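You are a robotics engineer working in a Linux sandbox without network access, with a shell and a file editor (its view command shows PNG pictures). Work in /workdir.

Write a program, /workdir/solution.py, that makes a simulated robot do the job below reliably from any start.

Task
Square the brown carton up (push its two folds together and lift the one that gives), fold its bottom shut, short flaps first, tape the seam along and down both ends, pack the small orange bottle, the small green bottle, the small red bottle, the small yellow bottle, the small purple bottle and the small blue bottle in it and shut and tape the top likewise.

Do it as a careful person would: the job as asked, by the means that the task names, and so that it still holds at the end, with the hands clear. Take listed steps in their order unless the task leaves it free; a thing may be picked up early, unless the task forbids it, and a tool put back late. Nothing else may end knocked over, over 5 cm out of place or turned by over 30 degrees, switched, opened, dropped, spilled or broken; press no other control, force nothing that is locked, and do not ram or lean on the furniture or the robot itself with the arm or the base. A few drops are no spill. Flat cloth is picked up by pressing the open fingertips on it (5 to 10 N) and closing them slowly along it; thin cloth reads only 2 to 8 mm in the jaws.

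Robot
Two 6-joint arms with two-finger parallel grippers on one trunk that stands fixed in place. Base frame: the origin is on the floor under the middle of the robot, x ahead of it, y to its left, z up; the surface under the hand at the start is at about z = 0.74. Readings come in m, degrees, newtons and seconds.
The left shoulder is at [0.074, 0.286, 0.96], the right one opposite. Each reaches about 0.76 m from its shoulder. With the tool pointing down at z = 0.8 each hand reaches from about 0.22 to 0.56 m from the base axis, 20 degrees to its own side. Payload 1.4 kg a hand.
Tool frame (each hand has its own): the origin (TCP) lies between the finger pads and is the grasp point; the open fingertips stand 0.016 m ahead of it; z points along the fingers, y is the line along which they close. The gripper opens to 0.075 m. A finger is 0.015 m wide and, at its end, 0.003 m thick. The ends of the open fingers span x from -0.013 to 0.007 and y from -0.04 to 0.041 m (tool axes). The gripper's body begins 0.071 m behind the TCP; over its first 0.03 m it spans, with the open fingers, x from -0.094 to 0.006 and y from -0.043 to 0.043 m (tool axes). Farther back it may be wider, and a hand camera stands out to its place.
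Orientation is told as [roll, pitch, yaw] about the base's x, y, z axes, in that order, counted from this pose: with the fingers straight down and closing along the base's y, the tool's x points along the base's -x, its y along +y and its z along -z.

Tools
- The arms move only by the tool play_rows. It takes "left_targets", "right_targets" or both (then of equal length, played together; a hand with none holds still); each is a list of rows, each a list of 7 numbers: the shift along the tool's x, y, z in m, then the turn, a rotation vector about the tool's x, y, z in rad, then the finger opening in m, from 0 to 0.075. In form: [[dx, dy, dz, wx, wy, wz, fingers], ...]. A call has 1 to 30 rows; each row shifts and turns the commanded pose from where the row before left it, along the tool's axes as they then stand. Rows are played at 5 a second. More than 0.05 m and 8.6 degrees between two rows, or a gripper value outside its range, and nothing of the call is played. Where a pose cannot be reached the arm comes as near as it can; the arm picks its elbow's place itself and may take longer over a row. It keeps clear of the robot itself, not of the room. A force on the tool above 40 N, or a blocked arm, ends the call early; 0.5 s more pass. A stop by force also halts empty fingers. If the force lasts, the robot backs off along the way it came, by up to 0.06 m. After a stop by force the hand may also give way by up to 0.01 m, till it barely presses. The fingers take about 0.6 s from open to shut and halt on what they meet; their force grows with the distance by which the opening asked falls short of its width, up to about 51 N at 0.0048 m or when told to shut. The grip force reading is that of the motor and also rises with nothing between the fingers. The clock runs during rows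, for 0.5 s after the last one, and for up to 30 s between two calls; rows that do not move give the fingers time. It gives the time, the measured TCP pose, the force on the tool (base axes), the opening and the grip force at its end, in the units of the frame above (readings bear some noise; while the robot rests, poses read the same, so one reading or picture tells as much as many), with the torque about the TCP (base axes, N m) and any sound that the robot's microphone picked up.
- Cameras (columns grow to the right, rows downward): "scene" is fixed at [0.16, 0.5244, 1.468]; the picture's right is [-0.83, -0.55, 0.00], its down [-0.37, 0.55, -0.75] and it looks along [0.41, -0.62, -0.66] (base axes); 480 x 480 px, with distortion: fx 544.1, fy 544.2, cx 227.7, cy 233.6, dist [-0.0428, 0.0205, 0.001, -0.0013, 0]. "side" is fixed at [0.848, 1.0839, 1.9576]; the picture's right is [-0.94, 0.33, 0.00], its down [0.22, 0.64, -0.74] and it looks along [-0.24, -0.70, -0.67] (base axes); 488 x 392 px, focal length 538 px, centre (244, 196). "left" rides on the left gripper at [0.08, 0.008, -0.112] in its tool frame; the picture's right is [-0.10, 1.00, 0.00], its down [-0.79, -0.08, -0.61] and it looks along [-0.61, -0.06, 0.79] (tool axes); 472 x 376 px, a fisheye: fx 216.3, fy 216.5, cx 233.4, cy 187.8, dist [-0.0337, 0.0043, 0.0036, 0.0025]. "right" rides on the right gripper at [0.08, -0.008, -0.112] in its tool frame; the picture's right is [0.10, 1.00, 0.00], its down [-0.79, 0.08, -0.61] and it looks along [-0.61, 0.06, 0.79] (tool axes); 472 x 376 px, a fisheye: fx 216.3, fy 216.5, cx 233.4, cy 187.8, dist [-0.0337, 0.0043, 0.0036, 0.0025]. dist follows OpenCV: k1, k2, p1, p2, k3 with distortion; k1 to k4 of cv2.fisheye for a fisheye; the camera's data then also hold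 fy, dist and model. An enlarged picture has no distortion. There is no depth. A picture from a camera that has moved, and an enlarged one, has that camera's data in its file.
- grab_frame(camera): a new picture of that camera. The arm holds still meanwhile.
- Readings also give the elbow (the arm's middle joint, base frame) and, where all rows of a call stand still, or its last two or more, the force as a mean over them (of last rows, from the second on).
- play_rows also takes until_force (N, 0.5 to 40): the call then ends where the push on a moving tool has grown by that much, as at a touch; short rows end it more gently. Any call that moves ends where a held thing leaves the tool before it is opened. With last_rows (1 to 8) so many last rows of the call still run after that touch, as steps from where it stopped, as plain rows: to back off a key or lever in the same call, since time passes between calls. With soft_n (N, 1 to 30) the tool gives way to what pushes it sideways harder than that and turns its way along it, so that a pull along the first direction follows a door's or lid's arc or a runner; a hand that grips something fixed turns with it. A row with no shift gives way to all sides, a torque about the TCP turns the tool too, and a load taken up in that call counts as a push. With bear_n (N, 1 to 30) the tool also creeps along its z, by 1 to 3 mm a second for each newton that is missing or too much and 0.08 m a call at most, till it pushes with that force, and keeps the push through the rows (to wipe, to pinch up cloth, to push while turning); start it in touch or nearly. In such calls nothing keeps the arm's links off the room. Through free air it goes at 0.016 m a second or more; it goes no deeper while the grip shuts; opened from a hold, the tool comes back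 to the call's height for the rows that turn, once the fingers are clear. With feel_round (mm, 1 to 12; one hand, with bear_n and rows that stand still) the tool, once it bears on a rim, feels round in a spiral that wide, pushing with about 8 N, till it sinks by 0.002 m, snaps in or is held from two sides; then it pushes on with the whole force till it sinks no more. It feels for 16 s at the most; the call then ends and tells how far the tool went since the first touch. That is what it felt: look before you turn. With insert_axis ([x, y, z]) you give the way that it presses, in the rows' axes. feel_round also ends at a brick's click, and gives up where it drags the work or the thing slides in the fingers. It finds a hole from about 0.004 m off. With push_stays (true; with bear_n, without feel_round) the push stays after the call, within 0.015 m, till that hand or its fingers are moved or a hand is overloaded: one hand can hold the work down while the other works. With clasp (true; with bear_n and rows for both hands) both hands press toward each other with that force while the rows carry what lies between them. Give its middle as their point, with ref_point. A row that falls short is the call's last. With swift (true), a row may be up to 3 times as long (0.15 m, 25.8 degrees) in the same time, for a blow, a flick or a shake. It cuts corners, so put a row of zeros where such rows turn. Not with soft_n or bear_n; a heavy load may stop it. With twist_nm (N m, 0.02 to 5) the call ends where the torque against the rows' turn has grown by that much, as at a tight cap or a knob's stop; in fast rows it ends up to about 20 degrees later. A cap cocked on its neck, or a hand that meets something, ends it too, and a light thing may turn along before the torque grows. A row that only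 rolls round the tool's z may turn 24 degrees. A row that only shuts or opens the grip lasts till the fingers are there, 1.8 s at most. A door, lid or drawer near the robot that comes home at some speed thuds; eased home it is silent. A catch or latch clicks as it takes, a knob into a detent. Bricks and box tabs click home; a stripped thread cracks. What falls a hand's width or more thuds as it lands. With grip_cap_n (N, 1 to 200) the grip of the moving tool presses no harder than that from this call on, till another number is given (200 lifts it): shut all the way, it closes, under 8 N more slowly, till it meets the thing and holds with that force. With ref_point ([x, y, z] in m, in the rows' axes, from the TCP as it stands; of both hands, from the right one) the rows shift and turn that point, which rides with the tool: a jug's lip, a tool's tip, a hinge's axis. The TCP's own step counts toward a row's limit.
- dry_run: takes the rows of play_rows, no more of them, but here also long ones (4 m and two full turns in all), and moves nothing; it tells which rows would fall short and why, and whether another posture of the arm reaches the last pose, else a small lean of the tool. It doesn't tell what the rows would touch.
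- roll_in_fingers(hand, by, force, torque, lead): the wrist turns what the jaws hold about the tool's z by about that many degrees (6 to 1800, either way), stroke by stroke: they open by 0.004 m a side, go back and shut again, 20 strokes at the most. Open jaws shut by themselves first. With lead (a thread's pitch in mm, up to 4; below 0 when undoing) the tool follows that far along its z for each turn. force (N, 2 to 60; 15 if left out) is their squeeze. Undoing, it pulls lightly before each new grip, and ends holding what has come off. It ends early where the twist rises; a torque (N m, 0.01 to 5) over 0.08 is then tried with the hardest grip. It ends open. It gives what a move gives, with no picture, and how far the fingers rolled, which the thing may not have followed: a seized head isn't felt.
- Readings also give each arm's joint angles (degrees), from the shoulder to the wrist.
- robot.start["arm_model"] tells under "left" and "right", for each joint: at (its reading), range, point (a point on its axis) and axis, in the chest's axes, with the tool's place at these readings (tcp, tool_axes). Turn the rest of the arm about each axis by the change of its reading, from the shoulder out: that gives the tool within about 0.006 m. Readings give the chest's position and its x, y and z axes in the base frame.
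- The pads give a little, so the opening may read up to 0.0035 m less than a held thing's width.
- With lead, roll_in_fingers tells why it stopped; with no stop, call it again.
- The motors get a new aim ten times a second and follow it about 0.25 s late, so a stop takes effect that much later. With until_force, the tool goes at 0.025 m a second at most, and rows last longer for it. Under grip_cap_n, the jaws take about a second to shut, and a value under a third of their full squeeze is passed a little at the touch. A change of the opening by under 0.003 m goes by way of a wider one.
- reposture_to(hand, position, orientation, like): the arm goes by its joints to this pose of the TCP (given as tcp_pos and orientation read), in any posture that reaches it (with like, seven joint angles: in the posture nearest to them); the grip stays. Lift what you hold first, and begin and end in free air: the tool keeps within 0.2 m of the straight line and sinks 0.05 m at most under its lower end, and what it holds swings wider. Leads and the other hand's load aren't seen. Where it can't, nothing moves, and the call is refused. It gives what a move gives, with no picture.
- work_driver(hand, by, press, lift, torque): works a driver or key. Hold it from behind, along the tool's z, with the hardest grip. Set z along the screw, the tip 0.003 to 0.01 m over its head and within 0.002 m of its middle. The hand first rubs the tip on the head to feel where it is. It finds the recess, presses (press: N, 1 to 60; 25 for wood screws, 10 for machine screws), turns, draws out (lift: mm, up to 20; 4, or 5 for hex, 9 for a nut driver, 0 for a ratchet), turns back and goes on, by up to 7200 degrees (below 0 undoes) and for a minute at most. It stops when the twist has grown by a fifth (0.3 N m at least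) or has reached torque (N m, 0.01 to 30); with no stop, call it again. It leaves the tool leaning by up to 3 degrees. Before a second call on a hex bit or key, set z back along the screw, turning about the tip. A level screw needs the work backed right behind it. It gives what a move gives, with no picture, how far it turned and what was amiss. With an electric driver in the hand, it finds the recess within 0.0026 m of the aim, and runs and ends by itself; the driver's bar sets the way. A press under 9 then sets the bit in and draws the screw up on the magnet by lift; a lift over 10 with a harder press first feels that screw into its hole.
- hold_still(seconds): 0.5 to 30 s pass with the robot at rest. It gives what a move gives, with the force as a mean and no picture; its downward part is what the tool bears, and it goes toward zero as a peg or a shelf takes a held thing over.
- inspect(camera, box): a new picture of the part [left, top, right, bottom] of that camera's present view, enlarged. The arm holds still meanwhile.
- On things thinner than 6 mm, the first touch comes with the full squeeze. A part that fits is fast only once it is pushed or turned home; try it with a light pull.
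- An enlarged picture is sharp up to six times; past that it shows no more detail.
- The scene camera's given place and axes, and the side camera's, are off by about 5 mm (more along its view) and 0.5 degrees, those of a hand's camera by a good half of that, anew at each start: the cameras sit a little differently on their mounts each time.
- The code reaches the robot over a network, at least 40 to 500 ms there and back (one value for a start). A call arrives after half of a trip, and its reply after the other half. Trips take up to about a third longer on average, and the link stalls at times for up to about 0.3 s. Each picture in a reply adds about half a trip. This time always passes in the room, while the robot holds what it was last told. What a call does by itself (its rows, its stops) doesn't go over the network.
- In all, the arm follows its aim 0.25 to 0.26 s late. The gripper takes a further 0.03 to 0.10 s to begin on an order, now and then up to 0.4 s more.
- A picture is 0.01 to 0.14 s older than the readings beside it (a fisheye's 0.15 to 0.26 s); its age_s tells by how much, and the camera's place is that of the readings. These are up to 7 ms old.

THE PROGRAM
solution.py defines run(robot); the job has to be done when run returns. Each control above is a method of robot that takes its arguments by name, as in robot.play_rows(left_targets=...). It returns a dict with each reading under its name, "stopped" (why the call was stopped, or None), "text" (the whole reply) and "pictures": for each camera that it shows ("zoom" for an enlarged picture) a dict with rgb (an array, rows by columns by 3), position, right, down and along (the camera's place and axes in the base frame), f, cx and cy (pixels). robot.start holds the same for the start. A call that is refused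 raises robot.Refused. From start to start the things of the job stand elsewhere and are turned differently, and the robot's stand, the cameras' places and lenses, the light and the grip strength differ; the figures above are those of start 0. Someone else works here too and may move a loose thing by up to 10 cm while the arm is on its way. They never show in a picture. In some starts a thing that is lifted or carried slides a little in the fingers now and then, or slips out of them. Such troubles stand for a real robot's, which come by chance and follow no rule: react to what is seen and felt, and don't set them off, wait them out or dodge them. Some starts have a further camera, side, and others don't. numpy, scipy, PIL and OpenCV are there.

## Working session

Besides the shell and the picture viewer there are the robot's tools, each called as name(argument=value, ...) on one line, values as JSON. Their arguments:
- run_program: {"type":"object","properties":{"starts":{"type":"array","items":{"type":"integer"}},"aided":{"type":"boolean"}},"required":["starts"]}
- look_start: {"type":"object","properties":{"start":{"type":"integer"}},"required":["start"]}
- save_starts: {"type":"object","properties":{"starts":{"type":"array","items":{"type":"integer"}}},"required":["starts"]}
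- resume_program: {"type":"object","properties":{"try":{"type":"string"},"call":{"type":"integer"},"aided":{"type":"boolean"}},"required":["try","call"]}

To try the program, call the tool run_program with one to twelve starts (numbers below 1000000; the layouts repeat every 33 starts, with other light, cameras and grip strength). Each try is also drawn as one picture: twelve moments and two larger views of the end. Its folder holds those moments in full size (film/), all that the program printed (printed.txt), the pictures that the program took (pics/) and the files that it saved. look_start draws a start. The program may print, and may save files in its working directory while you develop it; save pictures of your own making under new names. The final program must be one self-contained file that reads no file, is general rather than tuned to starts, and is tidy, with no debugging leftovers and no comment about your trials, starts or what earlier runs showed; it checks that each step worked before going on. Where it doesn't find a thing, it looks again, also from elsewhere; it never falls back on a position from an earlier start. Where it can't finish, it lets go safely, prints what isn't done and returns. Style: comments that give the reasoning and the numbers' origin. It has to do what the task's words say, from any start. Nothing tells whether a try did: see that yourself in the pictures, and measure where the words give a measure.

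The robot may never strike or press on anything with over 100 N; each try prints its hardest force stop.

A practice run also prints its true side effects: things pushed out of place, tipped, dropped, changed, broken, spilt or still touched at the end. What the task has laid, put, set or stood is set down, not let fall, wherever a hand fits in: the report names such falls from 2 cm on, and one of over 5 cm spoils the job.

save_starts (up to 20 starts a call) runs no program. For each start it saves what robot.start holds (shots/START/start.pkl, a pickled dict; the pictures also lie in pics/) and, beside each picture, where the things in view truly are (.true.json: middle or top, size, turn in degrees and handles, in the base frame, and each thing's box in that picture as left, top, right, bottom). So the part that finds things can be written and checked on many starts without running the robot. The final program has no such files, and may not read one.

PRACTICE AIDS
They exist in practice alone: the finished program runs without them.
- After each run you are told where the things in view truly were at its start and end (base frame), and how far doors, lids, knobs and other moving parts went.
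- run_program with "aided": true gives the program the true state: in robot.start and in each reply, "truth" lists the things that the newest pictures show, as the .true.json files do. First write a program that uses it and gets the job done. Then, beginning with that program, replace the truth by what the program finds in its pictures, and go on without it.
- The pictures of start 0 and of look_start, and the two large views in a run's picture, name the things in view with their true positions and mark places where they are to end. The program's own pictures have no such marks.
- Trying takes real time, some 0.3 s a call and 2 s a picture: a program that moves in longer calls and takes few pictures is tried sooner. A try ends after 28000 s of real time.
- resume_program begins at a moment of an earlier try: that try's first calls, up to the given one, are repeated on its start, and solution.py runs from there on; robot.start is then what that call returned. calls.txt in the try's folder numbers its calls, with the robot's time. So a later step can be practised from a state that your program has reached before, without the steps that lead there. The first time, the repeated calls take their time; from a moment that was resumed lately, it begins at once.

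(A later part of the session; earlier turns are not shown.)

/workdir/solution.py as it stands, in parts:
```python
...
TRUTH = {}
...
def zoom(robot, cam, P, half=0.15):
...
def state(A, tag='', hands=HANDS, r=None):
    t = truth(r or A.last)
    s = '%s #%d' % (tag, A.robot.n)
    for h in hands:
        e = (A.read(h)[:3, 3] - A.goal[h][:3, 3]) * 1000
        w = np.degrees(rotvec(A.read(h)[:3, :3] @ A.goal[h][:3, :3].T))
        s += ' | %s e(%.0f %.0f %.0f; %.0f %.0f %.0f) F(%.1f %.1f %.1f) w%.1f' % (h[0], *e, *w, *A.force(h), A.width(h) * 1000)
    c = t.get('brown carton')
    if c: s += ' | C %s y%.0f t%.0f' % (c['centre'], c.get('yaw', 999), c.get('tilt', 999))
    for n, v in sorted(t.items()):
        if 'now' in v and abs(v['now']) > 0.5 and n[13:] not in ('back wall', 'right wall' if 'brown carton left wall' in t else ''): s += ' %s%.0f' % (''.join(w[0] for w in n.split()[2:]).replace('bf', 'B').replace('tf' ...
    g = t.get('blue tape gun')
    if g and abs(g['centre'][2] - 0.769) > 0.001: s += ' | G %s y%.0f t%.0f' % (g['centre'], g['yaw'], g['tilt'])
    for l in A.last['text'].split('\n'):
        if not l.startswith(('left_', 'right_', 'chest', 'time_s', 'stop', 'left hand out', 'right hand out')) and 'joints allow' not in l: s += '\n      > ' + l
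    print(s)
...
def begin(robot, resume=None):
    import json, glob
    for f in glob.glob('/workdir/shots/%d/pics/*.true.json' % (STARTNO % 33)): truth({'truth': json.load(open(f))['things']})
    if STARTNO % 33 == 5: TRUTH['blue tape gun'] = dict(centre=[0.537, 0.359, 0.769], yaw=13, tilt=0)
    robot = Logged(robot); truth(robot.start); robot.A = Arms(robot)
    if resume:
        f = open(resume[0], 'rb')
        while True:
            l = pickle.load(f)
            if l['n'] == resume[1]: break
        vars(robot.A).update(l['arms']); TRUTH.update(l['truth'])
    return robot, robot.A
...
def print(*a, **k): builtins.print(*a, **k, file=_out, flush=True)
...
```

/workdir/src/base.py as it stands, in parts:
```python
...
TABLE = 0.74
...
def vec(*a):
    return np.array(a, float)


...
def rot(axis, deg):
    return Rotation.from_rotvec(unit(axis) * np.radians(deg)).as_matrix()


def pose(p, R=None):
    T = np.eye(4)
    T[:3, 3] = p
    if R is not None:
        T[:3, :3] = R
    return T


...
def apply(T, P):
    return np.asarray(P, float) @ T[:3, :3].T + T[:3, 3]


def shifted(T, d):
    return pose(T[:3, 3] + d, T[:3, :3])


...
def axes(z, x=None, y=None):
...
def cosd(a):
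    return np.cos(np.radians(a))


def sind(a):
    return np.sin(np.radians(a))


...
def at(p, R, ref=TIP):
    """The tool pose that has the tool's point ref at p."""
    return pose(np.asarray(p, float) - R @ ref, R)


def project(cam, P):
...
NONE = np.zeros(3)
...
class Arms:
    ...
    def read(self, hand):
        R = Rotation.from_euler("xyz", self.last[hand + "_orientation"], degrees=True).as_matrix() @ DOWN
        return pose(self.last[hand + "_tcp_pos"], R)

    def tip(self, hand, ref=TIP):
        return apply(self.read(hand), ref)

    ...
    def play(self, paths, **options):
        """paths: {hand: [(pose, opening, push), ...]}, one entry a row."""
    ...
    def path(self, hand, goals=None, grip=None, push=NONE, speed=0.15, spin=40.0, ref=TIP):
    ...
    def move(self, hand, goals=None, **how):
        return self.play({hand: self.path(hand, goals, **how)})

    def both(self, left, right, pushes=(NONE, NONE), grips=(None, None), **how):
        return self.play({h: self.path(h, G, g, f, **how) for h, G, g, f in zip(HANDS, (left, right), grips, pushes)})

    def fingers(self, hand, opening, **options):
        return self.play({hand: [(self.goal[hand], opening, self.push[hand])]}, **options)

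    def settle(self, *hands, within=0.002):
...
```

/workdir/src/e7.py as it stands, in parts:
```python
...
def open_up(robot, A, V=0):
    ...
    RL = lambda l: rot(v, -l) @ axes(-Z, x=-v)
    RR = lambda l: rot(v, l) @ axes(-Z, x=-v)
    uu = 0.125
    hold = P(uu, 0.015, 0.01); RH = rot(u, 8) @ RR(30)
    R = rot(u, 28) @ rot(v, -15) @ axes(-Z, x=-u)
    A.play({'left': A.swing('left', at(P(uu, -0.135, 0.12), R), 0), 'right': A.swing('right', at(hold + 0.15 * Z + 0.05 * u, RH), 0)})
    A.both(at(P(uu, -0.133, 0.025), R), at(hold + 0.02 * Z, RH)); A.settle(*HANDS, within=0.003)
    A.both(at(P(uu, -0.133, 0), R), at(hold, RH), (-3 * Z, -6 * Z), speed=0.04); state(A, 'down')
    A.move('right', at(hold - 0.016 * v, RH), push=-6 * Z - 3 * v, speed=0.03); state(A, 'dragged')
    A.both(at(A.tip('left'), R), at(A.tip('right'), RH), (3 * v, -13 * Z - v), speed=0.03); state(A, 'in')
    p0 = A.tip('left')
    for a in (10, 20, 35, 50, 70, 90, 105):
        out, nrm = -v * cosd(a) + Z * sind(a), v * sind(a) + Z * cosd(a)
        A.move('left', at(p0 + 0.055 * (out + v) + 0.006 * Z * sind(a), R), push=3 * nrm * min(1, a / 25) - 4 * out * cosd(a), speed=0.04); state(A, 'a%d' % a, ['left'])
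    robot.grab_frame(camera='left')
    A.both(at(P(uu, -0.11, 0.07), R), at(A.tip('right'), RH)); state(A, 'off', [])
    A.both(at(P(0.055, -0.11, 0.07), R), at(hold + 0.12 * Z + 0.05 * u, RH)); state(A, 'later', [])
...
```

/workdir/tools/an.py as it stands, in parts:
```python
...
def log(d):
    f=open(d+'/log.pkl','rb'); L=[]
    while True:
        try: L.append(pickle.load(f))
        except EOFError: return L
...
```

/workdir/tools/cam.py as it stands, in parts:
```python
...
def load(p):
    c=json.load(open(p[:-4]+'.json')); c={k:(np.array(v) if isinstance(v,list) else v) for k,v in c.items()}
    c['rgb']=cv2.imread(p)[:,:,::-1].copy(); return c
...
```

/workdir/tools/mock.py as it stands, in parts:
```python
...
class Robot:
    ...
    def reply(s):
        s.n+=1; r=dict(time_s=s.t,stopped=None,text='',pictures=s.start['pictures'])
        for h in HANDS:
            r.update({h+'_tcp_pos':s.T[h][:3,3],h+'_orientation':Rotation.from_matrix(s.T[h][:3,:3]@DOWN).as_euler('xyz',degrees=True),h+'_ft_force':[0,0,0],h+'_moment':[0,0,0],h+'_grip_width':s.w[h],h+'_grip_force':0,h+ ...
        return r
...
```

View /workdir/runs/016_start104/film.png

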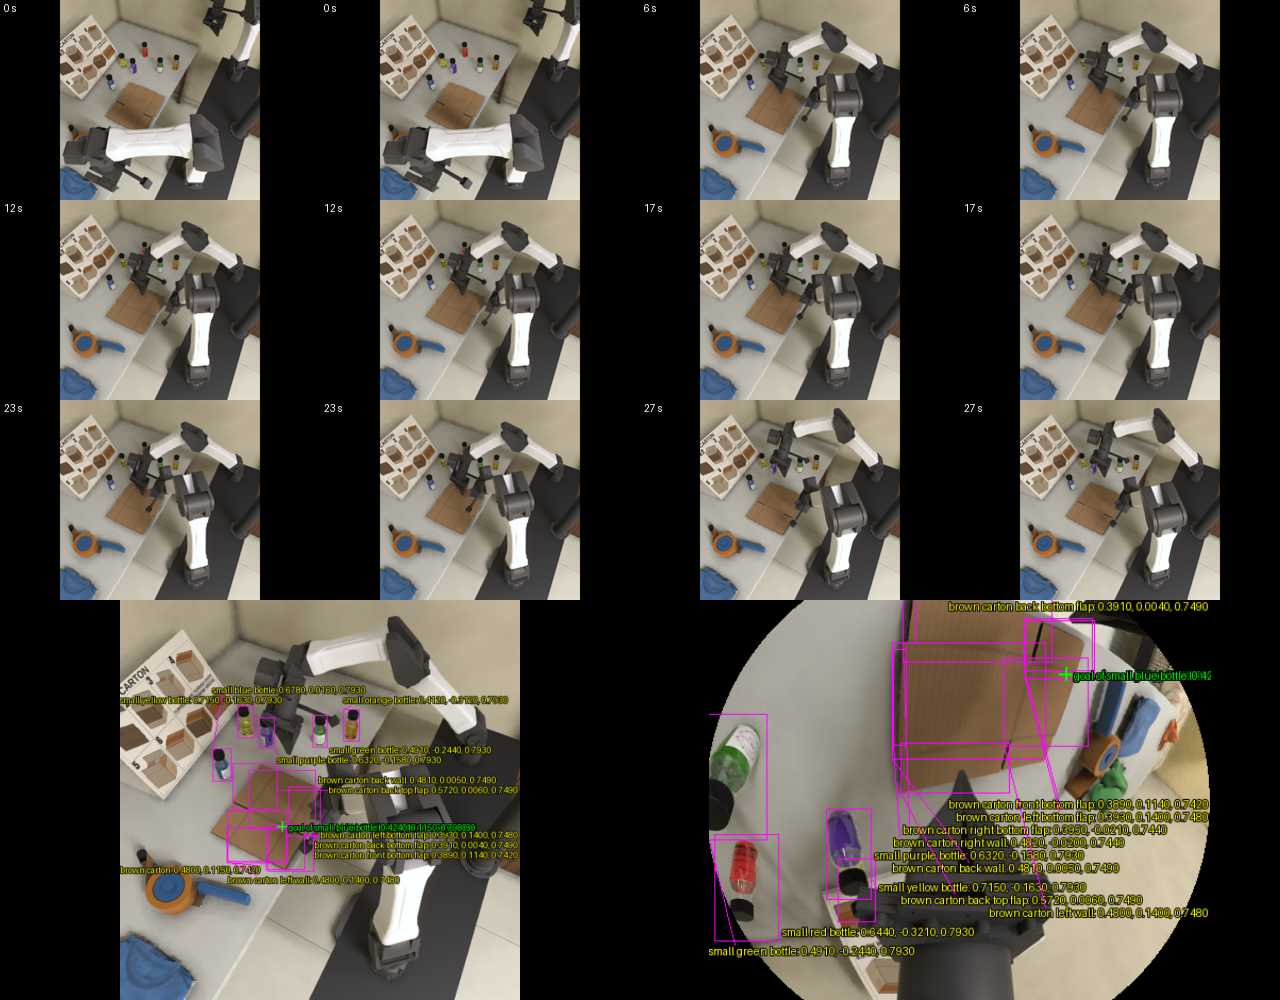

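```bash
cd /workdir; cat tools/cam.py tools/an.py tools/mock.py; ls shots/5/pics; python3 -c "
import json; d=json.load(open('shots/5/pics/000_scene.true.json')); print(d.keys()); print(d['things'][0]); print([t['name'] for t in d['things']])"
```

```text
import json,cv2,numpy as np
def load(p):
    c=json.load(open(p[:-4]+'.json')); c={k:(np.array(v) if isinstance(v,list) else v) for k,v in c.items()}
    c['rgb']=cv2.imread(p)[:,:,::-1].copy(); return c
def project(c,P):
    P=np.asarray(P,float); d=P-c['position']
    x,y,z=d@c['right'],d@c['down'],d@c['along']
    m=c.get('model')
    if m=='fisheye':
        r=np.hypot(x,y); th=np.arctan2(r,z); k=c['dist']
        s=th*(1+k[0]*th**2+k[1]*th**4+k[2]*th**6+k[3]*th**8)/np.maximum(r,1e-9); a,b=x*s,y*s
    else:
        a,b=x/z,y/z
        if m=='radial':
            k1,k2,p1,p2,k3=c['dist']; r2=a*a+b*b; s=1+k1*r2+k2*r2**2+k3*r2**3
            a,b=a*s+2*p1*a*b+p2*(r2+2*a*a), b*s+p1*(r2+2*b*b)+2*p2*a*b
    return np.stack([c['f']*a+c['cx'],c.get('fy',c['f'])*b+c['cy']],-1)
def rect(c,o,u,v,ur,vr,res,grid=0.01):
    U,V=np.meshgrid(np.arange(ur[0],ur[1],res),np.arange(vr[1],vr[0],-res))
    P=np.array(o)+U[...,None]*np.array(u)+V[...,None]*np.array(v)
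    q=project(c,P).astype(np.float32)-0.5
    im=cv2.remap(c['rgb'][:,:,::-1].copy(),q[...,0],q[...,1],cv2.INTER_CUBIC)
    if grid:
        ov=im.copy()
        for a in np.arange(np.ceil(ur[0]/grid),ur[1]/grid):
            x=int(round((a*grid-ur[0])/res)); cv2.line(ov,(x,0),(x,9999),(255,255,0),1); cv2.putText(im,'%d'%round(a*grid*1000),(x+1,12),0,0.4,(0,255,255),1)
        for a in np.arange(np.ceil(vr[0]/grid),vr[1]/grid):
            y=int(round((vr[1]-a*grid)/res)); cv2.line(ov,(0,y),(9999,y),(255,255,0),1); cv2.putText(im,'%d'%round(a*grid*1000),(1,y-1),0,0.4,(0,255,255),1)
        im=cv2.addWeighted(im,0.8,ov,0.2,0)
    return im
import sys,pickle,glob,json,os
sys.path.insert(0,'/workdir/src'); sys.path.insert(0,'/workdir/tools')
from base import *
from cam import load
np.set_printoptions(precision=3,suppress=True,linewidth=200)
def log(d):
    f=open(d+'/log.pkl','rb'); L=[]
    while True:
        try: L.append(pickle.load(f))
        except EOFError: return L
def rd(r,h): return pose(r[h+'_tcp_pos'],Rotation.from_euler('xyz',r[h+'_orientation'],degrees=True).as_matrix()@DOWN)
def jq(r,h): return np.delete(r[h+'_joint angles'],2)
def scatter(sets,out,cols=3,w=480,h=300):
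    ims=[]
    for title,series in sets:
        im=np.full((h,w,3),255,np.uint8); xs=np.concatenate([s[0] for s in series]); ys=np.concatenate([s[1] for s in series])
        x0,x1,y0,y1=xs.min(),xs.max(),ys.min(),ys.max()
        f=lambda x,y:(int(10+(x-x0)/(x1-x0+1e-12)*(w-20)),int(h-10-(y-y0)/(y1-y0+1e-12)*(h-35)))
        cv2.line(im,f(x0,0),f(x1,0),(200,200,200)); cv2.line(im,f(0,y0),f(0,y1),(200,200,200))
        for s,c in zip(series,[(0,0,255),(255,0,0),(0,150,0),(0,0,0),(0,150,255),(200,0,200)]*9):
            for x,y in zip(*s): cv2.circle(im,f(x,y),2,c,-1)
        cv2.putText(im,'%s x[%.3g,%.3g] y[%.3g,%.3g]'%(title,x0,x1,y0,y1),(5,15),0,0.5,(0,0,0),1); cv2.rectangle(im,(0,0),(w-1,h-1),0); ims.append(im)
    while len(ims)%cols: ims.append(ims[0]*0)
    cv2.imwrite(out,np.vstack([np.hstack(ims[i:i+cols]) for i in range(0,len(ims),cols)]))
"""kinematic stand-in for smoke tests: mock.py start [start...]"""
import sys,pickle,runpy,json,glob,io,contextlib
from an import *
def body(h,T,w):
    S=[]
    for s in (-1,1):
        for x,z,r in [(-.003,.012,.004),(-.008,-.01,.009),(-.008,-.04,.012),(-.035,-.035,.012),(-.07,-.06,.014)]: S.append((x,s*(w/2+r*.6),z,r))
        for x in (-.01,-.078): S.append((x,s*(.045-w/4),-.085,.017))
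    S+=[(-.044,0,z,.032) for z in (-.1,-.13,-.1665)]+[(.08,0,-.112,.018),(.04,0,-.125,.008)]
    S=np.array(S); P=apply(T,S[:,:3]); J=fk(h,ik(h,T),True)[1]
    return np.vstack([P,np.linspace(J[1],J[2],6)]),np.r_[S[:,3],[.035]*6]
class Robot:
    class Refused(Exception): pass
    def __init__(s,n):
        s.start=pickle.load(open('/workdir/shots/%d/start.pkl'%(n%33),'rb')); s.T={h:rd(s.start,h) for h in HANDS}; s.w={h:.075 for h in HANDS}; s.t=0; s.n=0
    def reply(s):
        s.n+=1; r=dict(time_s=s.t,stopped=None,text='',pictures=s.start['pictures'])
        for h in HANDS:
            r.update({h+'_tcp_pos':s.T[h][:3,3],h+'_orientation':Rotation.from_matrix(s.T[h][:3,:3]@DOWN).as_euler('xyz',degrees=True),h+'_ft_force':[0,0,0],h+'_moment':[0,0,0],h+'_grip_width':s.w[h],h+'_grip_force':0,h+'_joint angles':np.insert(ik(h,s.T[h]),2,0)})
        return r
    def play_rows(s,**k):
        hs=[h for h in HANDS if h+'_targets' in k]; n=len(k[hs[0]+'_targets']); assert 1<=n<=30; worst=1; low=9
        for i in range(n):
            for h in hs:
                r=np.array(k[h+'_targets'][i]); assert np.linalg.norm(r[:3])<=.05 and np.degrees(np.linalg.norm(r[3:6]))<=8.6 and 0<=r[6]<=.075,r
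                s.T[h]=s.T[h]@pose(r[:3],Rotation.from_rotvec(r[3:6]).as_matrix()); s.w[h]=r[6]
            (a,ra),(b,rb)=[body(h,s.T[h],s.w[h]) for h in HANDS]
            worst=min(worst,(np.linalg.norm(a[:,None]-b,axis=2)-ra[:,None]-rb).min())
        if worst<.008: print('   call %d: arms %.0f mm apart'%(s.n+1,worst*1000))
        s.t+=n*.2+.8; return s.reply()
    def __getattr__(s,name):
        def f(**k):
            r=s.reply(); r['pictures']=dict(r['pictures'],zoom=r['pictures']['scene']); return r
        return f
if __name__=='__main__':
    for n in map(int,sys.argv[1:]):
        g={}; exec(compile(open('/workdir/solution.py').read(),'solution.py','exec'),g); g['STARTNO']=n; g['VAR']=n//33%4; g['state']=lambda *a,**k:None; g['MOCK']=True
        os.chdir('/tmp'); r=Robot(n); g['run'](r); print('mock',n,'ok %.0f s %d calls'%(r.t,r.n))
000_left.json
000_left.png
000_left.true.json
000_right.json
000_right.png
000_right.true.json
000_scene.json
000_scene.png
000_scene.true.json
000_side.json
000_side.png
000_side.true.json
dict_keys(['time_s', 'things'])
{'name': 'brown carton', 'centre': [0.481, 0.116, 0.742], 'size': [0.16, 0.125, 0.004], 'yaw': -89.0, 'tilt': 0, 'foot_top_z': [0.74, 0.743], 'box': [164, 369, 229, 387]}
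['brown carton', 'small orange bottle', 'brown carton inside', 'small green bottle', 'small red bottle', 'small yellow bottle', 'small purple bottle', 'small blue bottle', 'brown carton front bottom flap', 'brown carton back bottom flap', 'brown carton left bottom flap', 'brown carton left wall', 'brown carton back wall', 'brown carton left top flap', 'brown carton front top flap', 'brown carton back top flap']
```

```bash
cd /workdir/tools; cat >> an.py <<'E'
def things(n):
    T={}
    for f in glob.glob('/workdir/shots/%d/pics/*.true.json'%n):
        for t in json.load(open(f))['things']: T[t['name']]=t
    return T
E
cat > lay.py <<'E'
from an import *
res=0.004; xs=np.arange(0.95,0.1,-res); ys=np.arange(0.65,-0.55,-res)
Yg,Xg=np.meshgrid(ys,xs); P=np.stack([Xg,Yg,Xg*0+.74],-1)
px=lambda p:(int((0.65-p[1])/res),int((0.95-p[0])/res))
ims=[]
for n in range(33):
    f='/workdir/shots/%d/pics/000_side.png'%n
    if not os.path.exists(f): f=f.replace('side','scene')
    c=load(f); q=project(c,P).astype(np.float32); im=cv2.remap(c['rgb'][:,:,::-1].copy(),q[...,0],q[...,1],cv2.INTER_LINEAR)
    T=things(n)
    if 'brown carton' in T:
        C=pose(T['brown carton']['centre'],rot(Z,T['brown carton']['yaw']))
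        cv2.polylines(im,[np.array([px(apply(C,vec(a,b,0))) for a,b in [(-.08,-.118),(.19,-.118),(.19,.118),(-.08,.118)]])],True,(0,255,255),1)
        cv2.circle(im,px(apply(C,vec(-.08,-.118,0))),3,(0,0,255),-1)
    for k,t in T.items():
        if 'bottle' in k: cv2.circle(im,px(t['centre']),5,(255,0,255),1)
    cv2.line(im,px((0.1,0)),px((.95,0)),(255,255,255),1); cv2.line(im,px((0.4,-1)),px((.4,1)),(255,255,255),1)
    cv2.putText(im,str(n),(5,205),0,0.6,(0,255,0),2); ims.append(im)
while len(ims)%6: ims.append(ims[0]*0)
cv2.imwrite('/workdir/v/lay.png',np.vstack([np.hstack(ims[i:i+6]) for i in range(0,len(ims),6)]))
E
python3 lay.py
```

```text
(no output)
```

View /workdir/v/lay.png

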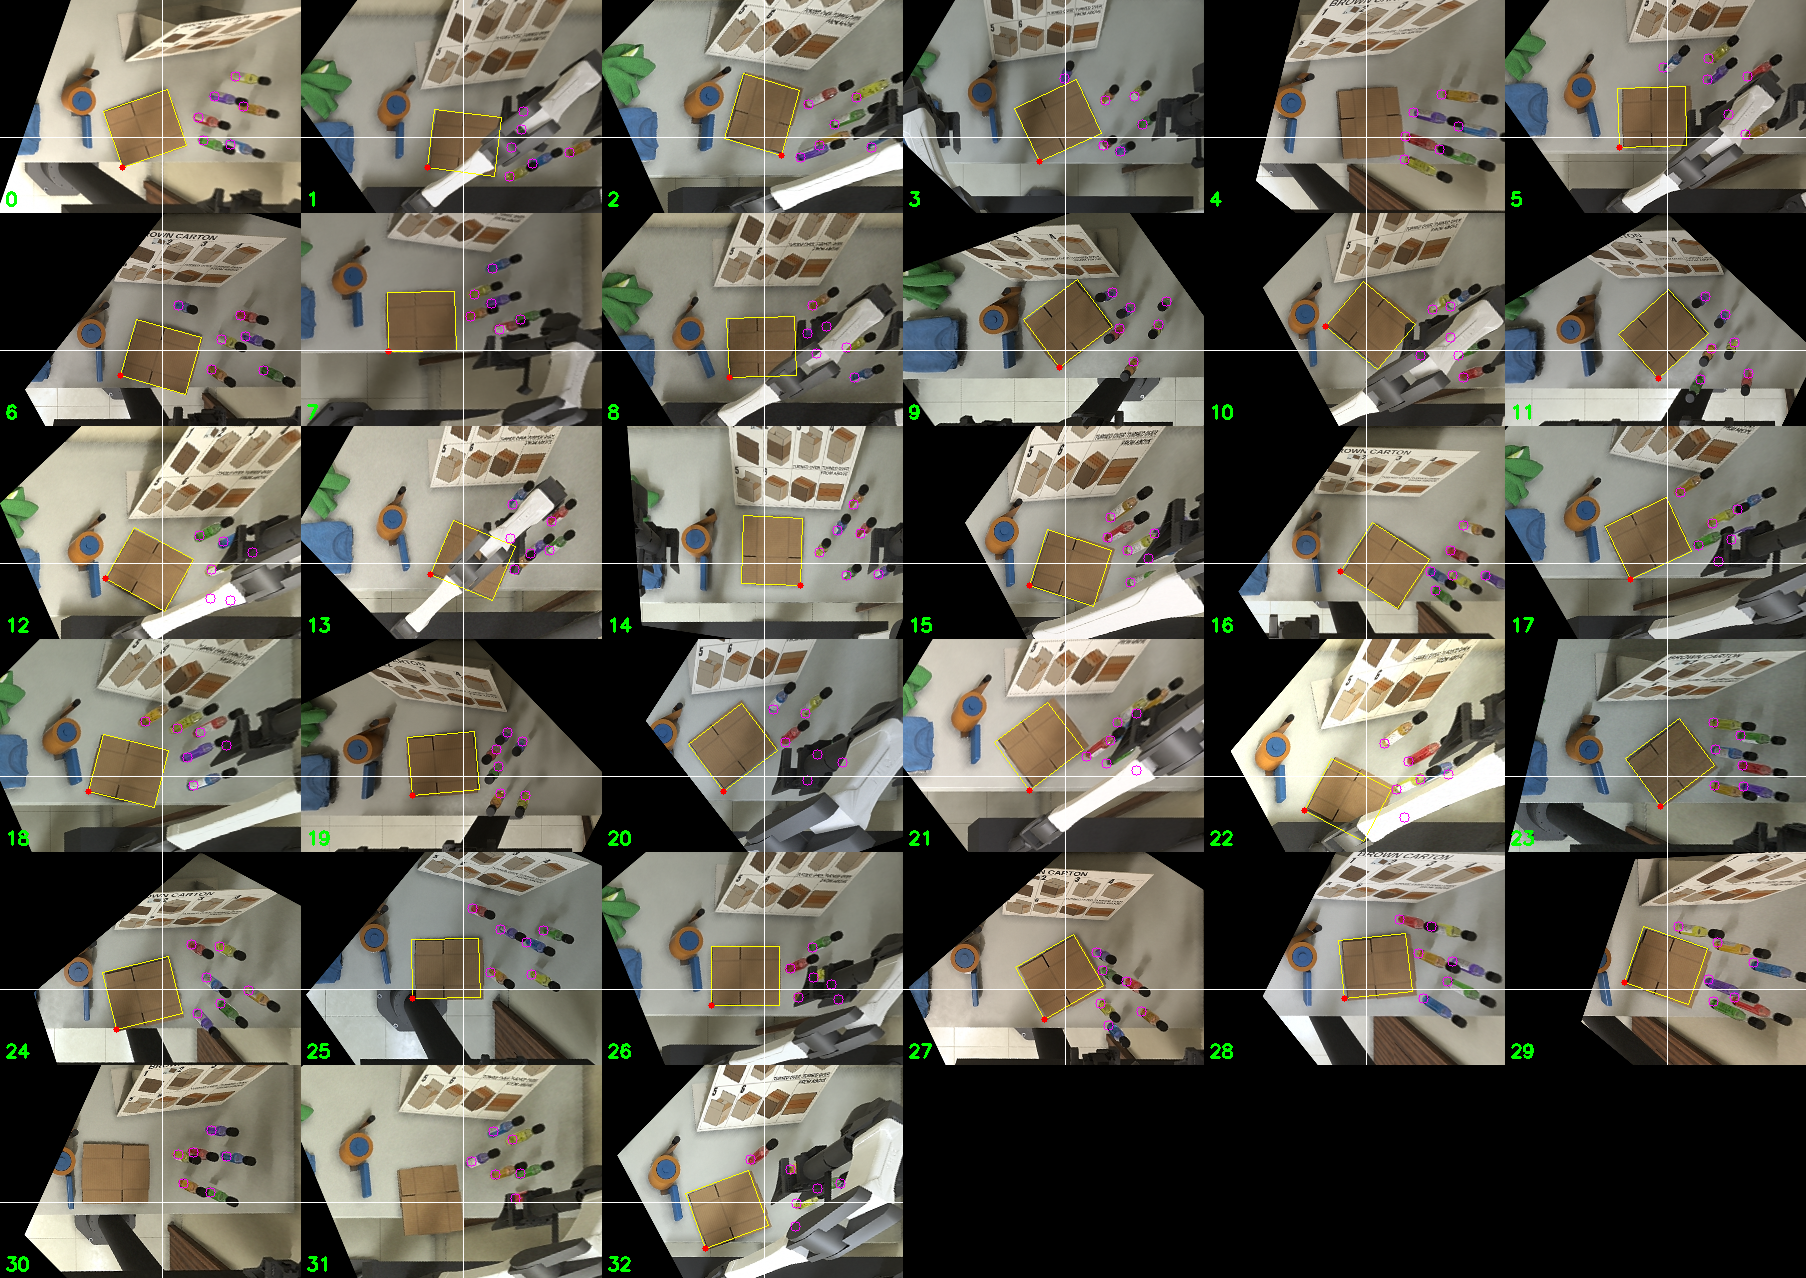

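```bash
cd /workdir
sed -i "s/A.move('right', at(hold - 0.016 \* v, RH), push=-6 \* Z - 3 \* v, speed=0.03)/A.move('right', at(hold - 0.03 * v, RH), push=-4 * Z - 3 * v, speed=0.03)/" src/e7.py; tools/mk base.py dbg.py e7.py; python3 tools/mock.py 26
```

```text
   call 7: arms 3 mm apart
   call 8: arms 6 mm apart
mock 26 ok 70 s 48 calls
```

run_program(starts=[26], aided=true)

```text
start 26: the program ran to its end; ended at 26 s after 19 calls; force stops 0; side effects: none; picture: runs/017_start26/film.png
truly, at the start (base frame, m): brown carton middle [0.453, 0.131, 0.742], turned -90.0 degrees; small orange bottle middle [0.37, -0.137, 0.793], turned -54.0 degrees; brown carton inside top [0.397, 0.131, 0.798], turned -90.0 degrees; small green bottle middle [0.567, -0.192, 0.793], turned -57.0 degrees; small red bottle middle [0.482, -0.103, 0.793], turned -4.0 degrees; small yellow bottle middle [0.449, -0.196, 0.793], turned 25.0 degrees; small purple bottle middle [0.359, -0.297, 0.793], turned -174.0 degrees; small blue bottle middle [0.421, -0.268, 0.793], turned 178.0 degrees; brown carton back bottom flap middle [0.363, 0.021, 0.749], turned to 0.0 degrees (shut 90.0, open 0.0); brown carton front bottom flap middle [0.363, 0.131, 0.742], turned to 0.0 degrees (shut 90.0, open 0.0); brown carton left bottom flap middle [0.366, 0.156, 0.748], turned to 0.0 degrees (shut 90.0, open 0.0); brown carton back wall middle [0.454, 0.021, 0.749], turned to 178.0 degrees (shut 90.0, open 0.0); brown carton left wall middle [0.453, 0.156, 0.748], turned to 2.0 degrees (shut 90.0, open 0.0); brown carton back top flap middle [0.545, 0.022, 0.749], turned to 0.0 degrees (shut 90.0, open 0.0); brown carton left top flap middle [0.54, 0.157, 0.748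], turned to 0.0 degrees (shut 90.0, open 0.0); brown carton front top flap middle [0.544, 0.131, 0.742], turned to 0.0 degrees (shut 90.0, open 0.0)
truly, at the end (base frame, m): brown carton middle [0.456, 0.131, 0.742], turned -95.0 degrees; small orange bottle middle [0.37, -0.137, 0.793], turned -54.0 degrees; brown carton inside top [0.4, 0.136, 0.798], turned -95.0 degrees; small green bottle middle [0.567, -0.192, 0.793], turned -57.0 degrees; small red bottle middle [0.482, -0.102, 0.793], turned -9.0 degrees; small yellow bottle middle [0.449, -0.196, 0.793], turned 25.0 degrees; small purple bottle middle [0.359, -0.297, 0.793], turned -174.0 degrees; small blue bottle middle [0.421, -0.268, 0.793], turned 178.0 degrees; brown carton front bottom flap middle [0.366, 0.139, 0.742], turned to 0.1 degrees (shut 90.0, open 0.0); brown carton back bottom flap middle [0.364, 0.029, 0.769], turned to -44.0 degrees (shut 90.0, open 0.0); brown carton left bottom flap middle [0.372, 0.164, 0.748], turned to -0.0 degrees (shut 90.0, open 0.0); brown carton right bottom flap middle [0.358, 0.004, 0.744], turned to 0.4 degrees (shut 90.0, open 0.0); brown carton left wall middle [0.459, 0.156, 0.748], turned to 2.0 degrees (shut 90.0, open 0.0); brown carton right wall middle [0.444, -0.004, 0.744], turned to 2.0 degrees (shut 90.0, open 0.0); brown carton back wall middle [0.446, 0.021, 0.749], turned to 178.0 degrees (shut 90.0, open 0.0); brown carton back top flap middle [0.537, 0.013, 0.75], turned to -0.4 degrees (shut 90.0, open 0.0)
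truly, parts that move: brown carton back bottom flap turns from 90 (shut) to 0 (open) degrees: 0 at the start, -89.5 to 0 on the way, -44 at the end; brown carton front bottom flap turns from 90 (shut) to 0 (open) degrees: 0 at the start, 0 to 0.1 on the way, 0.1 at the end; brown carton left bottom flap turns from 90 (shut) to 0 (open) degrees: 0 at the start, 0 to 0 on the way, -0 at the end; brown carton back wall turns from 90 (shut) to 0 (open) degrees: 178 at the start, 178 to 178 on the way, 178 at the end; brown carton left wall turns from 90 (shut) to 0 (open) degrees: 2 at the start, 2 to 2 on the way, 2 at the end; brown carton back top flap turns from 90 (shut) to 0 (open) degrees: 0 at the start, -0.4 to 0 on the way, -0.4 at the end; brown carton left top flap turns from 90 (shut) to 0 (open) degrees: 0 at the start, -0.2 to 0 on the way, -0.2 at the end; brown carton front top flap turns from 90 (shut) to 0 (open) degrees: 0 at the start, 0 to 0.8 on the way, 0.8 at the end
```

```bash
cd /workdir; cat $(tools/last 1)/out.txt; ls $(tools/last 1)/pics | grep png
```

```text
down #6 | l e(-5 6 7; 1 0 -0) F(-7.5 2.2 17.1) w0.0 | r e(7 6 29; 1 -2 -0) F(-1.5 0.3 17.1) w0.0 | C [0.453, 0.131, 0.742] y-90 t0 lw2
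dragged #7 | l e(-5 6 7; 1 0 -0) F(-7.9 2.0 17.1) w0.0 | r e(11 1 5; 0 -2 -1) F(6.2 0.5 4.4) w0.0 | C [0.445, 0.129, 0.745] y-92 t2 lw2
in #8 | l e(1 1 3; 1 -1 0) F(-1.9 -1.9 1.1) w0.0 | r e(-0 -3 -4; -1 0 0) F(0.2 -0.3 12.0) w0.0 | C [0.445, 0.129, 0.745] y-92 t2 lw2
a10 #9 | l e(1 -0 -4; -0 0 0) F(-3.8 0.1 -2.7) w0.0 | C [0.445, 0.129, 0.745] y-92 t2 bB-5 lw2
a20 #10 | l e(0 0 -7; 0 1 0) F(-3.4 -0.5 -5.0) w0.0 | C [0.446, 0.129, 0.745] y-92 t2 bB-13 lw2
a35 #11 | l e(-2 2 -10; 0 1 0) F(-4.2 -0.8 -4.6) w0.0 | C [0.448, 0.13, 0.745] y-93 t2 bB-21 fT1 lw2
a50 #12 | l e(-7 3 -13; 1 2 -0) F(-4.1 -0.5 -4.9) w0.0 | C [0.45, 0.13, 0.745] y-93 t2 bB-31 fT1 lw2
a70 #13 | l e(-13 7 -17; 2 4 -1) F(-5.6 0.1 -3.0) w0.0 | C [0.455, 0.131, 0.745] y-95 t2 bB-43 fT1 lw2
a90 #14 | l e(-17 6 -10; 2 4 -0) F(-8.1 2.7 4.1) w0.0 | C [0.456, 0.131, 0.745] y-95 t2 bB-62 fT1 lw2
a105 #15 | l e(-9 5 -3; 1 2 -0) F(-5.7 1.7 0.8) w0.0 | C [0.456, 0.131, 0.745] y-95 t2 bB-88 fT1 lw2
off #17 | C [0.456, 0.131, 0.745] y-95 t2 bB-44 fT1 lw2
later #18 | C [0.456, 0.131, 0.742] y-95 t0 bB-44 fT1 lw2
000_left.png
000_right.png
000_scene.png
000_side.png
019_left.png
023_zoom.png
```

```bash
cd /workdir; sed -n 13,20p runs/017_start26/calls.txt; grep -h "bB" runs/014*/out.txt | sed 's/|.*| C/ /' | cut -c1-90 | head -24
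cat > src/e8.py <<'E'

def frame():
    c = TRUTH['brown carton']; return pose(vec(*c['centre'][:2], TABLE), rot(Z, c['yaw']))
def run(robot):
    robot, A = begin(robot, ('/workdir/runs/017_start26/log.pkl', 15))
    u, v = frame()[:3, 0], frame()[:3, 1]
    T0 = A.goal['left']; R = T0[:3, :3]; hinge = A.tip('left') - 0.048 * Z
    def to(a, f):
        return A.path('left', [at(hinge + 0.046 * (-v * cosd(b) + Z * sind(b)), R) for b in a], push=f * (v * sind(a[-1]) + Z * cosd(a[-1])), speed=0.05)
    def off(tag):
        A.move('left', at(hinge + 0.046 * Z - 0.055 * v, R), speed=0.05); state(A, tag, ['left'])
    A.last = robot.hold_still(seconds=2); state(A, 'h2', ['left'])
    A.last = robot.hold_still(seconds=15); state(A, 'h15', ['left'])
    for a in (75, 60, 45, 30):
        A.play({'left': to([a], 0)}); state(A, 'back%d' % a, ['left'])
    A.last = robot.hold_still(seconds=10); state(A, 'wait', ['left'])
    for top in (95, 95, 115, 135):
        A.play({'left': to(np.linspace(45, top, 5), 4)}); state(A, 'up%d' % top, ['left'])
        A.play({'left': to(np.linspace(top, 30, 5), 0)}); state(A, 'back', ['left'])
E
tools/mk base.py dbg.py e8.py
```

```text
13 19.3 s play_rows
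14 20.6 s play_rows
15 21.8 s play_rows
16 21.9 s grab_frame
17 23.8 s play_rows
18 25.5 s play_rows
19 25.8 s inspect
in #12   [0.483, 0.118, 0.742] y-85 t0 bB-2 lw2
a5 #14   [0.485, 0.12, 0.742] y-80 t0 bB-5 lw2 rB5
a15 #15   [0.486, 0.123, 0.742] y-75 t0 bB-6 lw2 rB6
a30 #16   [0.486, 0.126, 0.742] y-70 t0 bB-9 lw2 rB7
a50 #18   [0.481, 0.13, 0.742] y-62 t0 bB-12 lw2
a70 #19   [0.464, 0.135, 0.742] y-49 t0 bB-12 lw2
in #10   [0.483, 0.115, 0.742] y-88 t0 bB1 lw2
a5 #12   [0.485, 0.114, 0.742] y-86 t0 bB-1 lw2
a15 #13   [0.487, 0.112, 0.742] y-84 t0 bB-5 lw2
a30 #14   [0.49, 0.111, 0.742] y-81 t0 bB-9 lw2
a50 #16   [0.493, 0.109, 0.742] y-77 t0 bB-12 lw2
a70 #17   [0.499, 0.11, 0.742] y-71 t0 bB-20 lw2
a90 #18   [0.492, 0.113, 0.742] y-57 t0 bB-20 lw2
a110 #19   [0.474, 0.108, 0.742] y-35 t0 bB-16 lw2
off #21 | C [0.474, 0.108, 0.742] y-34 t0 bB-6 lw2
later #23 | C [0.433, 0.11, 0.742] y-38 t0 bB-6 lw2
press #21   [0.481, 0.116, 0.742] y-89 t0 bB1 lw2 | G [0.312, 0.047, 0.861] y-1 t90
press #22   [0.481, 0.116, 0.742] y-89 t0 bB1 lw2 | G [0.316, 0.059, 0.861] y-8 t95
roll #23   [0.481, 0.116, 0.742] y-89 t0 bB1 lw2 | G [0.361, 0.041, 0.859] y9 t85
roll #24   [0.481, 0.116, 0.742] y-89 t0 bB1 lw2 | G [0.396, 0.047, 0.859] y2 t89
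up #26   [0.481, 0.116, 0.742] y-89 t0 bB1 lw2 | G [0.397, 0.042, 0.912] y-3 t92
```

resume_program(try="017_start26", call=15, aided=true)

```text
start 26: the program ran to its end; ended at 78 s after 15 calls; force stops 0; side effects: order carton back is still touched; order red is still touched; picture: runs/018_start26/film.png
truly, at the start (base frame, m): brown carton middle [0.453, 0.131, 0.742], turned -90.0 degrees; small orange bottle middle [0.37, -0.137, 0.793], turned -54.0 degrees; brown carton inside top [0.397, 0.131, 0.798], turned -90.0 degrees; small green bottle middle [0.567, -0.192, 0.793], turned -57.0 degrees; small red bottle middle [0.482, -0.103, 0.793], turned -4.0 degrees; small yellow bottle middle [0.449, -0.196, 0.793], turned 25.0 degrees; small purple bottle middle [0.359, -0.297, 0.793], turned -174.0 degrees; small blue bottle middle [0.421, -0.268, 0.793], turned 178.0 degrees; brown carton back bottom flap middle [0.363, 0.021, 0.749], turned to 0.0 degrees (shut 90.0, open 0.0); brown carton front bottom flap middle [0.363, 0.131, 0.742], turned to 0.0 degrees (shut 90.0, open 0.0); brown carton left bottom flap middle [0.366, 0.156, 0.748], turned to 0.0 degrees (shut 90.0, open 0.0); brown carton back wall middle [0.454, 0.021, 0.749], turned to 178.0 degrees (shut 90.0, open 0.0); brown carton left wall middle [0.453, 0.156, 0.748], turned to 2.0 degrees (shut 90.0, open 0.0); brown carton back top flap middle [0.545, 0.022, 0.749], turned to 0.0 degrees (shut 90.0, open 0.0); brown carton left top flap middle [0.54, 0.157, 0.748], turned to 0.0 degrees (shut 90.0, open 0.0); brown carton front top flap middle [0.544, 0.131, 0.742], turned to 0.0 degrees (shut 90.0, open 0.0)
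truly, at the end (base frame, m): brown carton middle [0.456, 0.131, 0.745], turned -95.0 degrees; small orange bottle middle [0.37, -0.137, 0.793], turned -54.0 degrees; brown carton inside top [0.4, 0.134, 0.801], turned -95.0 degrees; small green bottle middle [0.567, -0.192, 0.793], turned -57.0 degrees; small red bottle middle [0.483, -0.102, 0.794], turned -4.0 degrees; small yellow bottle middle [0.449, -0.196, 0.793], turned 25.0 degrees; small purple bottle middle [0.359, -0.297, 0.793], turned -174.0 degrees; small blue bottle middle [0.421, -0.268, 0.793], turned 178.0 degrees; brown carton right wall middle [0.444, -0.004, 0.742], turned to 2.0 degrees (shut 90.0, open 0.0); brown carton back wall middle [0.447, 0.021, 0.748], turned to 178.0 degrees (shut 90.0, open 0.0); brown carton back bottom flap middle [0.373, 0.027, 0.774], turned to -67.1 degrees (shut 90.0, open 0.0); brown carton right bottom flap middle [0.358, 0.004, 0.742], turned to 0.4 degrees (shut 90.0, open 0.0); brown carton back top flap middle [0.537, 0.013, 0.749], turned to -0.4 degrees (shut 90.0, open 0.0); brown carton front bottom flap middle [0.366, 0.139, 0.745], turned to 0.0 degrees (shut 90.0, open 0.0); brown carton left bottom flap middle [0.372, 0.163, 0.751], turned to -0.0 degrees (shut 90.0, open 0.0); brown carton front top flap middle [0.547, 0.123, 0.745], turned to 0.7 degrees (shut 90.0, open 0.0)
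truly, parts that move: brown carton back bottom flap turns from 90 (shut) to 0 (open) degrees: 0 at the start, -128.4 to 0 on the way, -67.1 at the end; brown carton front bottom flap turns from 90 (shut) to 0 (open) degrees: 0 at the start, 0 to 0.1 on the way, 0 at the end; brown carton left bottom flap turns from 90 (shut) to 0 (open) degrees: 0 at the start, 0 to 0 on the way, -0 at the end; brown carton back wall turns from 90 (shut) to 0 (open) degrees: 178 at the start, 178 to 178 on the way, 178 at the end; brown carton left wall turns from 90 (shut) to 0 (open) degrees: 2 at the start, 2 to 2 on the way, 2 at the end; brown carton back top flap turns from 90 (shut) to 0 (open) degrees: 0 at the start, -0.4 to 0 on the way, -0.4 at the end; brown carton left top flap turns from 90 (shut) to 0 (open) degrees: 0 at the start, -0.2 to 0 on the way, -0.2 at the end; brown carton front top flap turns from 90 (shut) to 0 (open) degrees: 0 at the start, 0 to 0.8 on the way, 0.7 at the end
```

```bash
cd /workdir; tools/last 1; cat $(tools/last 1)/out.txt
```

```text
/workdir/runs/018_start26/
h2 #1 | l e(-6 4 -3; 1 2 -1) F(-5.0 1.2 1.1) w0.0 | C [0.456, 0.131, 0.745] y-95 t2 bB-91 fT1 lw2
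h15 #2 | l e(-4 4 -3; 1 2 -0) F(-4.5 1.1 0.5) w0.0 | C [0.456, 0.131, 0.745] y-95 t2 bB-94 fT1 lw2
back75 #3 | l e(-5 0 -4; 0 1 -0) F(0.5 -1.0 -0.7) w0.0 | C [0.456, 0.131, 0.745] y-95 t2 bB-69 fT1 lw2
back60 #4 | l e(-3 1 -3; 0 1 -0) F(0.3 -1.7 -0.6) w0.0 | C [0.456, 0.131, 0.745] y-95 t2 bB-60 fT1 lw2
back45 #5 | l e(-2 5 -3; 1 0 0) F(0.2 0.5 0.3) w0.0 | C [0.456, 0.131, 0.745] y-95 t2 bB-54 fT1 lw2
back30 #6 | l e(-2 2 -1; 1 0 0) F(1.3 0.2 0.3) w0.0 | C [0.456, 0.131, 0.745] y-95 t2 bB-54 fT1 lw2
wait #7 | l e(-2 2 -2; 1 0 0) F(0.3 -0.0 0.8) w0.0 | C [0.456, 0.131, 0.745] y-95 t2 bB-54 fT1 lw2
up95 #8 | l e(-0 -0 -0; -0 0 0) F(-5.7 1.5 -0.2) w0.0 | C [0.456, 0.131, 0.745] y-95 t2 bB-94 fT1 lw2
back #9 | l e(-1 1 0; 1 -0 0) F(1.0 -0.8 0.3) w0.0 | C [0.456, 0.131, 0.745] y-95 t2 bB-54 fT1 lw2
up95 #10 | l e(-0 -1 1; -0 0 0) F(-4.7 1.1 -0.2) w0.0 | C [0.456, 0.131, 0.745] y-95 t2 bB-94 fT1 lw2
back #11 | l e(-1 3 -2; 0 0 0) F(0.0 -0.6 0.2) w0.0 | C [0.456, 0.131, 0.745] y-95 t2 bB-54 fT1 lw2
up115 #12 | l e(-1 -2 -1; -0 1 -0) F(-4.6 0.9 0.9) w0.0 | C [0.456, 0.131, 0.745] y-95 t2 bB-113 fT1 lw2
back #13 | l e(-2 3 -1; 1 0 0) F(-0.6 0.4 0.1) w0.0 | C [0.456, 0.131, 0.745] y-95 t2 bB-60 fT1 lw2
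up135 #14 | l e(-8 3 -3; 1 2 -0) F(-5.4 2.2 3.1) w0.0 | C [0.456, 0.131, 0.745] y-95 t2 bB-128 fT1 lw2
back #15 | l e(-1 3 0; 0 0 0) F(0.1 -0.3 1.0) w0.0 | C [0.456, 0.131, 0.745] y-95 t2 bB-67 fT1 lw2
```

```bash
cd /workdir; tail -3 runs/018_start26/calls.txt
python3 - <<'E'
s=open('/workdir/src/dbg.py').read()
s=s.replace("vars(robot.A).update(l['arms']); TRUTH.update(l['truth'])","vars(robot.A).update(l['arms']); TRUTH.update(l['truth']); robot.n = resume[1]")
s=s.replace("f = open(resume[0], 'rb')","f = open(glob.glob('/workdir/runs/%03d_*/log.pkl' % resume[0])[0] if isinstance(resume[0], int) else '/workdir/runs/%s/log.pkl' % resume[0], 'rb')")
open('/workdir/src/dbg.py','w').write(s)
s=open('/workdir/tools/mock.py').read()
s=s.replace("os.chdir('/tmp'); r=Robot(n);","os.chdir('/tmp'); r=Robot(n); b0=g.get('begin')\n        def begin(robot,resume=None):\n            R,A=b0(robot,resume); r.T=dict(A.cmd); r.w=dict(A.grip); A.last=r.reply(); r.n=R.n; return R,A\n        g['begin']=begin;")
open('/workdir/tools/mock.py','w').write(s)
E
cat > src/e8.py <<'E'

def frame():
    c = TRUTH['brown carton']; return pose(vec(*c['centre'][:2], TABLE), rot(Z, c['yaw']))
def run(robot):
    robot, A = begin(robot, (17, 15))
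    u, v = frame()[:3, 0], frame()[:3, 1]
    P = lambda a, b, z: apply(frame(), vec(a, b, z))
    robot.hold_still(seconds=3)
    R = A.goal['left'][:3, :3]
    RP = rot(Z, -15) @ rot(u, 45) @ axes(-Z, x=v)
    RG = rot(u, 25) @ rot(v, 25) @ axes(-Z, x=u)
    A.both(at(P(0.125, -0.125, 0.06), R), at(A.tip('right'), A.goal['right'][:3, :3]))
    A.both(at(P(0.06, -0.14, 0.06), RP), shifted(A.goal['right'], 0.08 * Z + 0.03 * u))
    A.both(at(P(0.055, -0.12, 0.025), RP), at(P(0.19, -0.095, 0.085), RG), grips=(0, 0.06))
    A.both(at(P(0.055, -0.087, 0.02), RP), at(P(0.165, -0.075, 0.025), RG), speed=0.08); A.settle('left'); state(A, 'pin?')
    A.move('left', at(P(0.055, -0.085, 0.002), RP), push=-12 * Z, speed=0.04); state(A, 'pin'); robot.grab_frame(camera='left')
    A.fingers('right', 0)
    p0 = A.tip('right')
    for a in (10, 20, 35, 50, 65, 80):
        out, nrm = u * cosd(a) + Z * sind(a), -u * sind(a) + Z * cosd(a)
        f = 4 * nrm * min(1, a / 14)
        A.both(None, at(p0 + 0.11 * (out - u), RG), (-14 * Z - (f @ u) * u * 0.5, f), speed=0.04); state(A, 'w%d' % a)
    zoom(robot, 'side', P(0.05, 0, 0.05), 0.2); robot.grab_frame(camera='left')
    A.last = robot.hold_still(seconds=2); state(A, 'held')
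    for a in (65, 50):
        A.both(None, at(p0 + 0.11 * (u * cosd(a) + Z * sind(a) - u), RG), (-9 * Z, NONE), speed=0.06); state(A, 'b%d' % a)
    A.fingers('right', 0.05); A.last = robot.hold_still(seconds=1); state(A, 'released')
E
sed -i "s/    truth(r or A.last)/XX/; s/    t = truth(r or A.last)/    t = TRUTH/" src/dbg.py
tools/mk base.py dbg.py e8.py; python3 tools/mock.py 26
```

```text
28 72.0 s play_rows
29 74.8 s play_rows
30 78.3 s play_rows
   limit left [  58.   20.  166.  -44.  116. -151.]
   limit left [  52.   36.  163.  -59.  112. -156.]
   limit left [  46.   38.  157.  -57.  108. -161.]
   limit left [  46.   38.  157.  -57.  108. -161.]
   limit left [  46.   38.  157.  -57.  108. -161.]
   limit left [  46.   38.  157.  -57.  108. -161.]
   limit left [  46.   45.  156.  -62.  108. -161.]
   limit left [  46.   45.  156.  -62.  108. -161.]
   limit left [  46.   45.  156.  -62.  108. -161.]
   limit left [  46.   45.  156.  -62.  108. -161.]
   limit left [  46.   45.  156.  -62.  108. -161.]
   limit left [  46.   45.  156.  -62.  108. -161.]
   limit left [  46.   45.  156.  -62.  108. -161.]
   limit left [  46.   45.  156.  -62.  108. -161.]
   limit left [  46.   45.  156.  -62.  108. -161.]
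mock 26 ok 30 s 39 calls
```

```bash
cd /workdir; sed -i "s/RP = rot(Z, -15) @ rot(u, 45) @ axes(-Z, x=v)/RP = rot(u, 42) @ rot(v, -22) @ axes(-Z, x=-u)/" src/e8.py; tools/mk base.py dbg.py e8.py; python3 tools/mock.py 26
```

```text
mock 26 ok 27 s 39 calls
```

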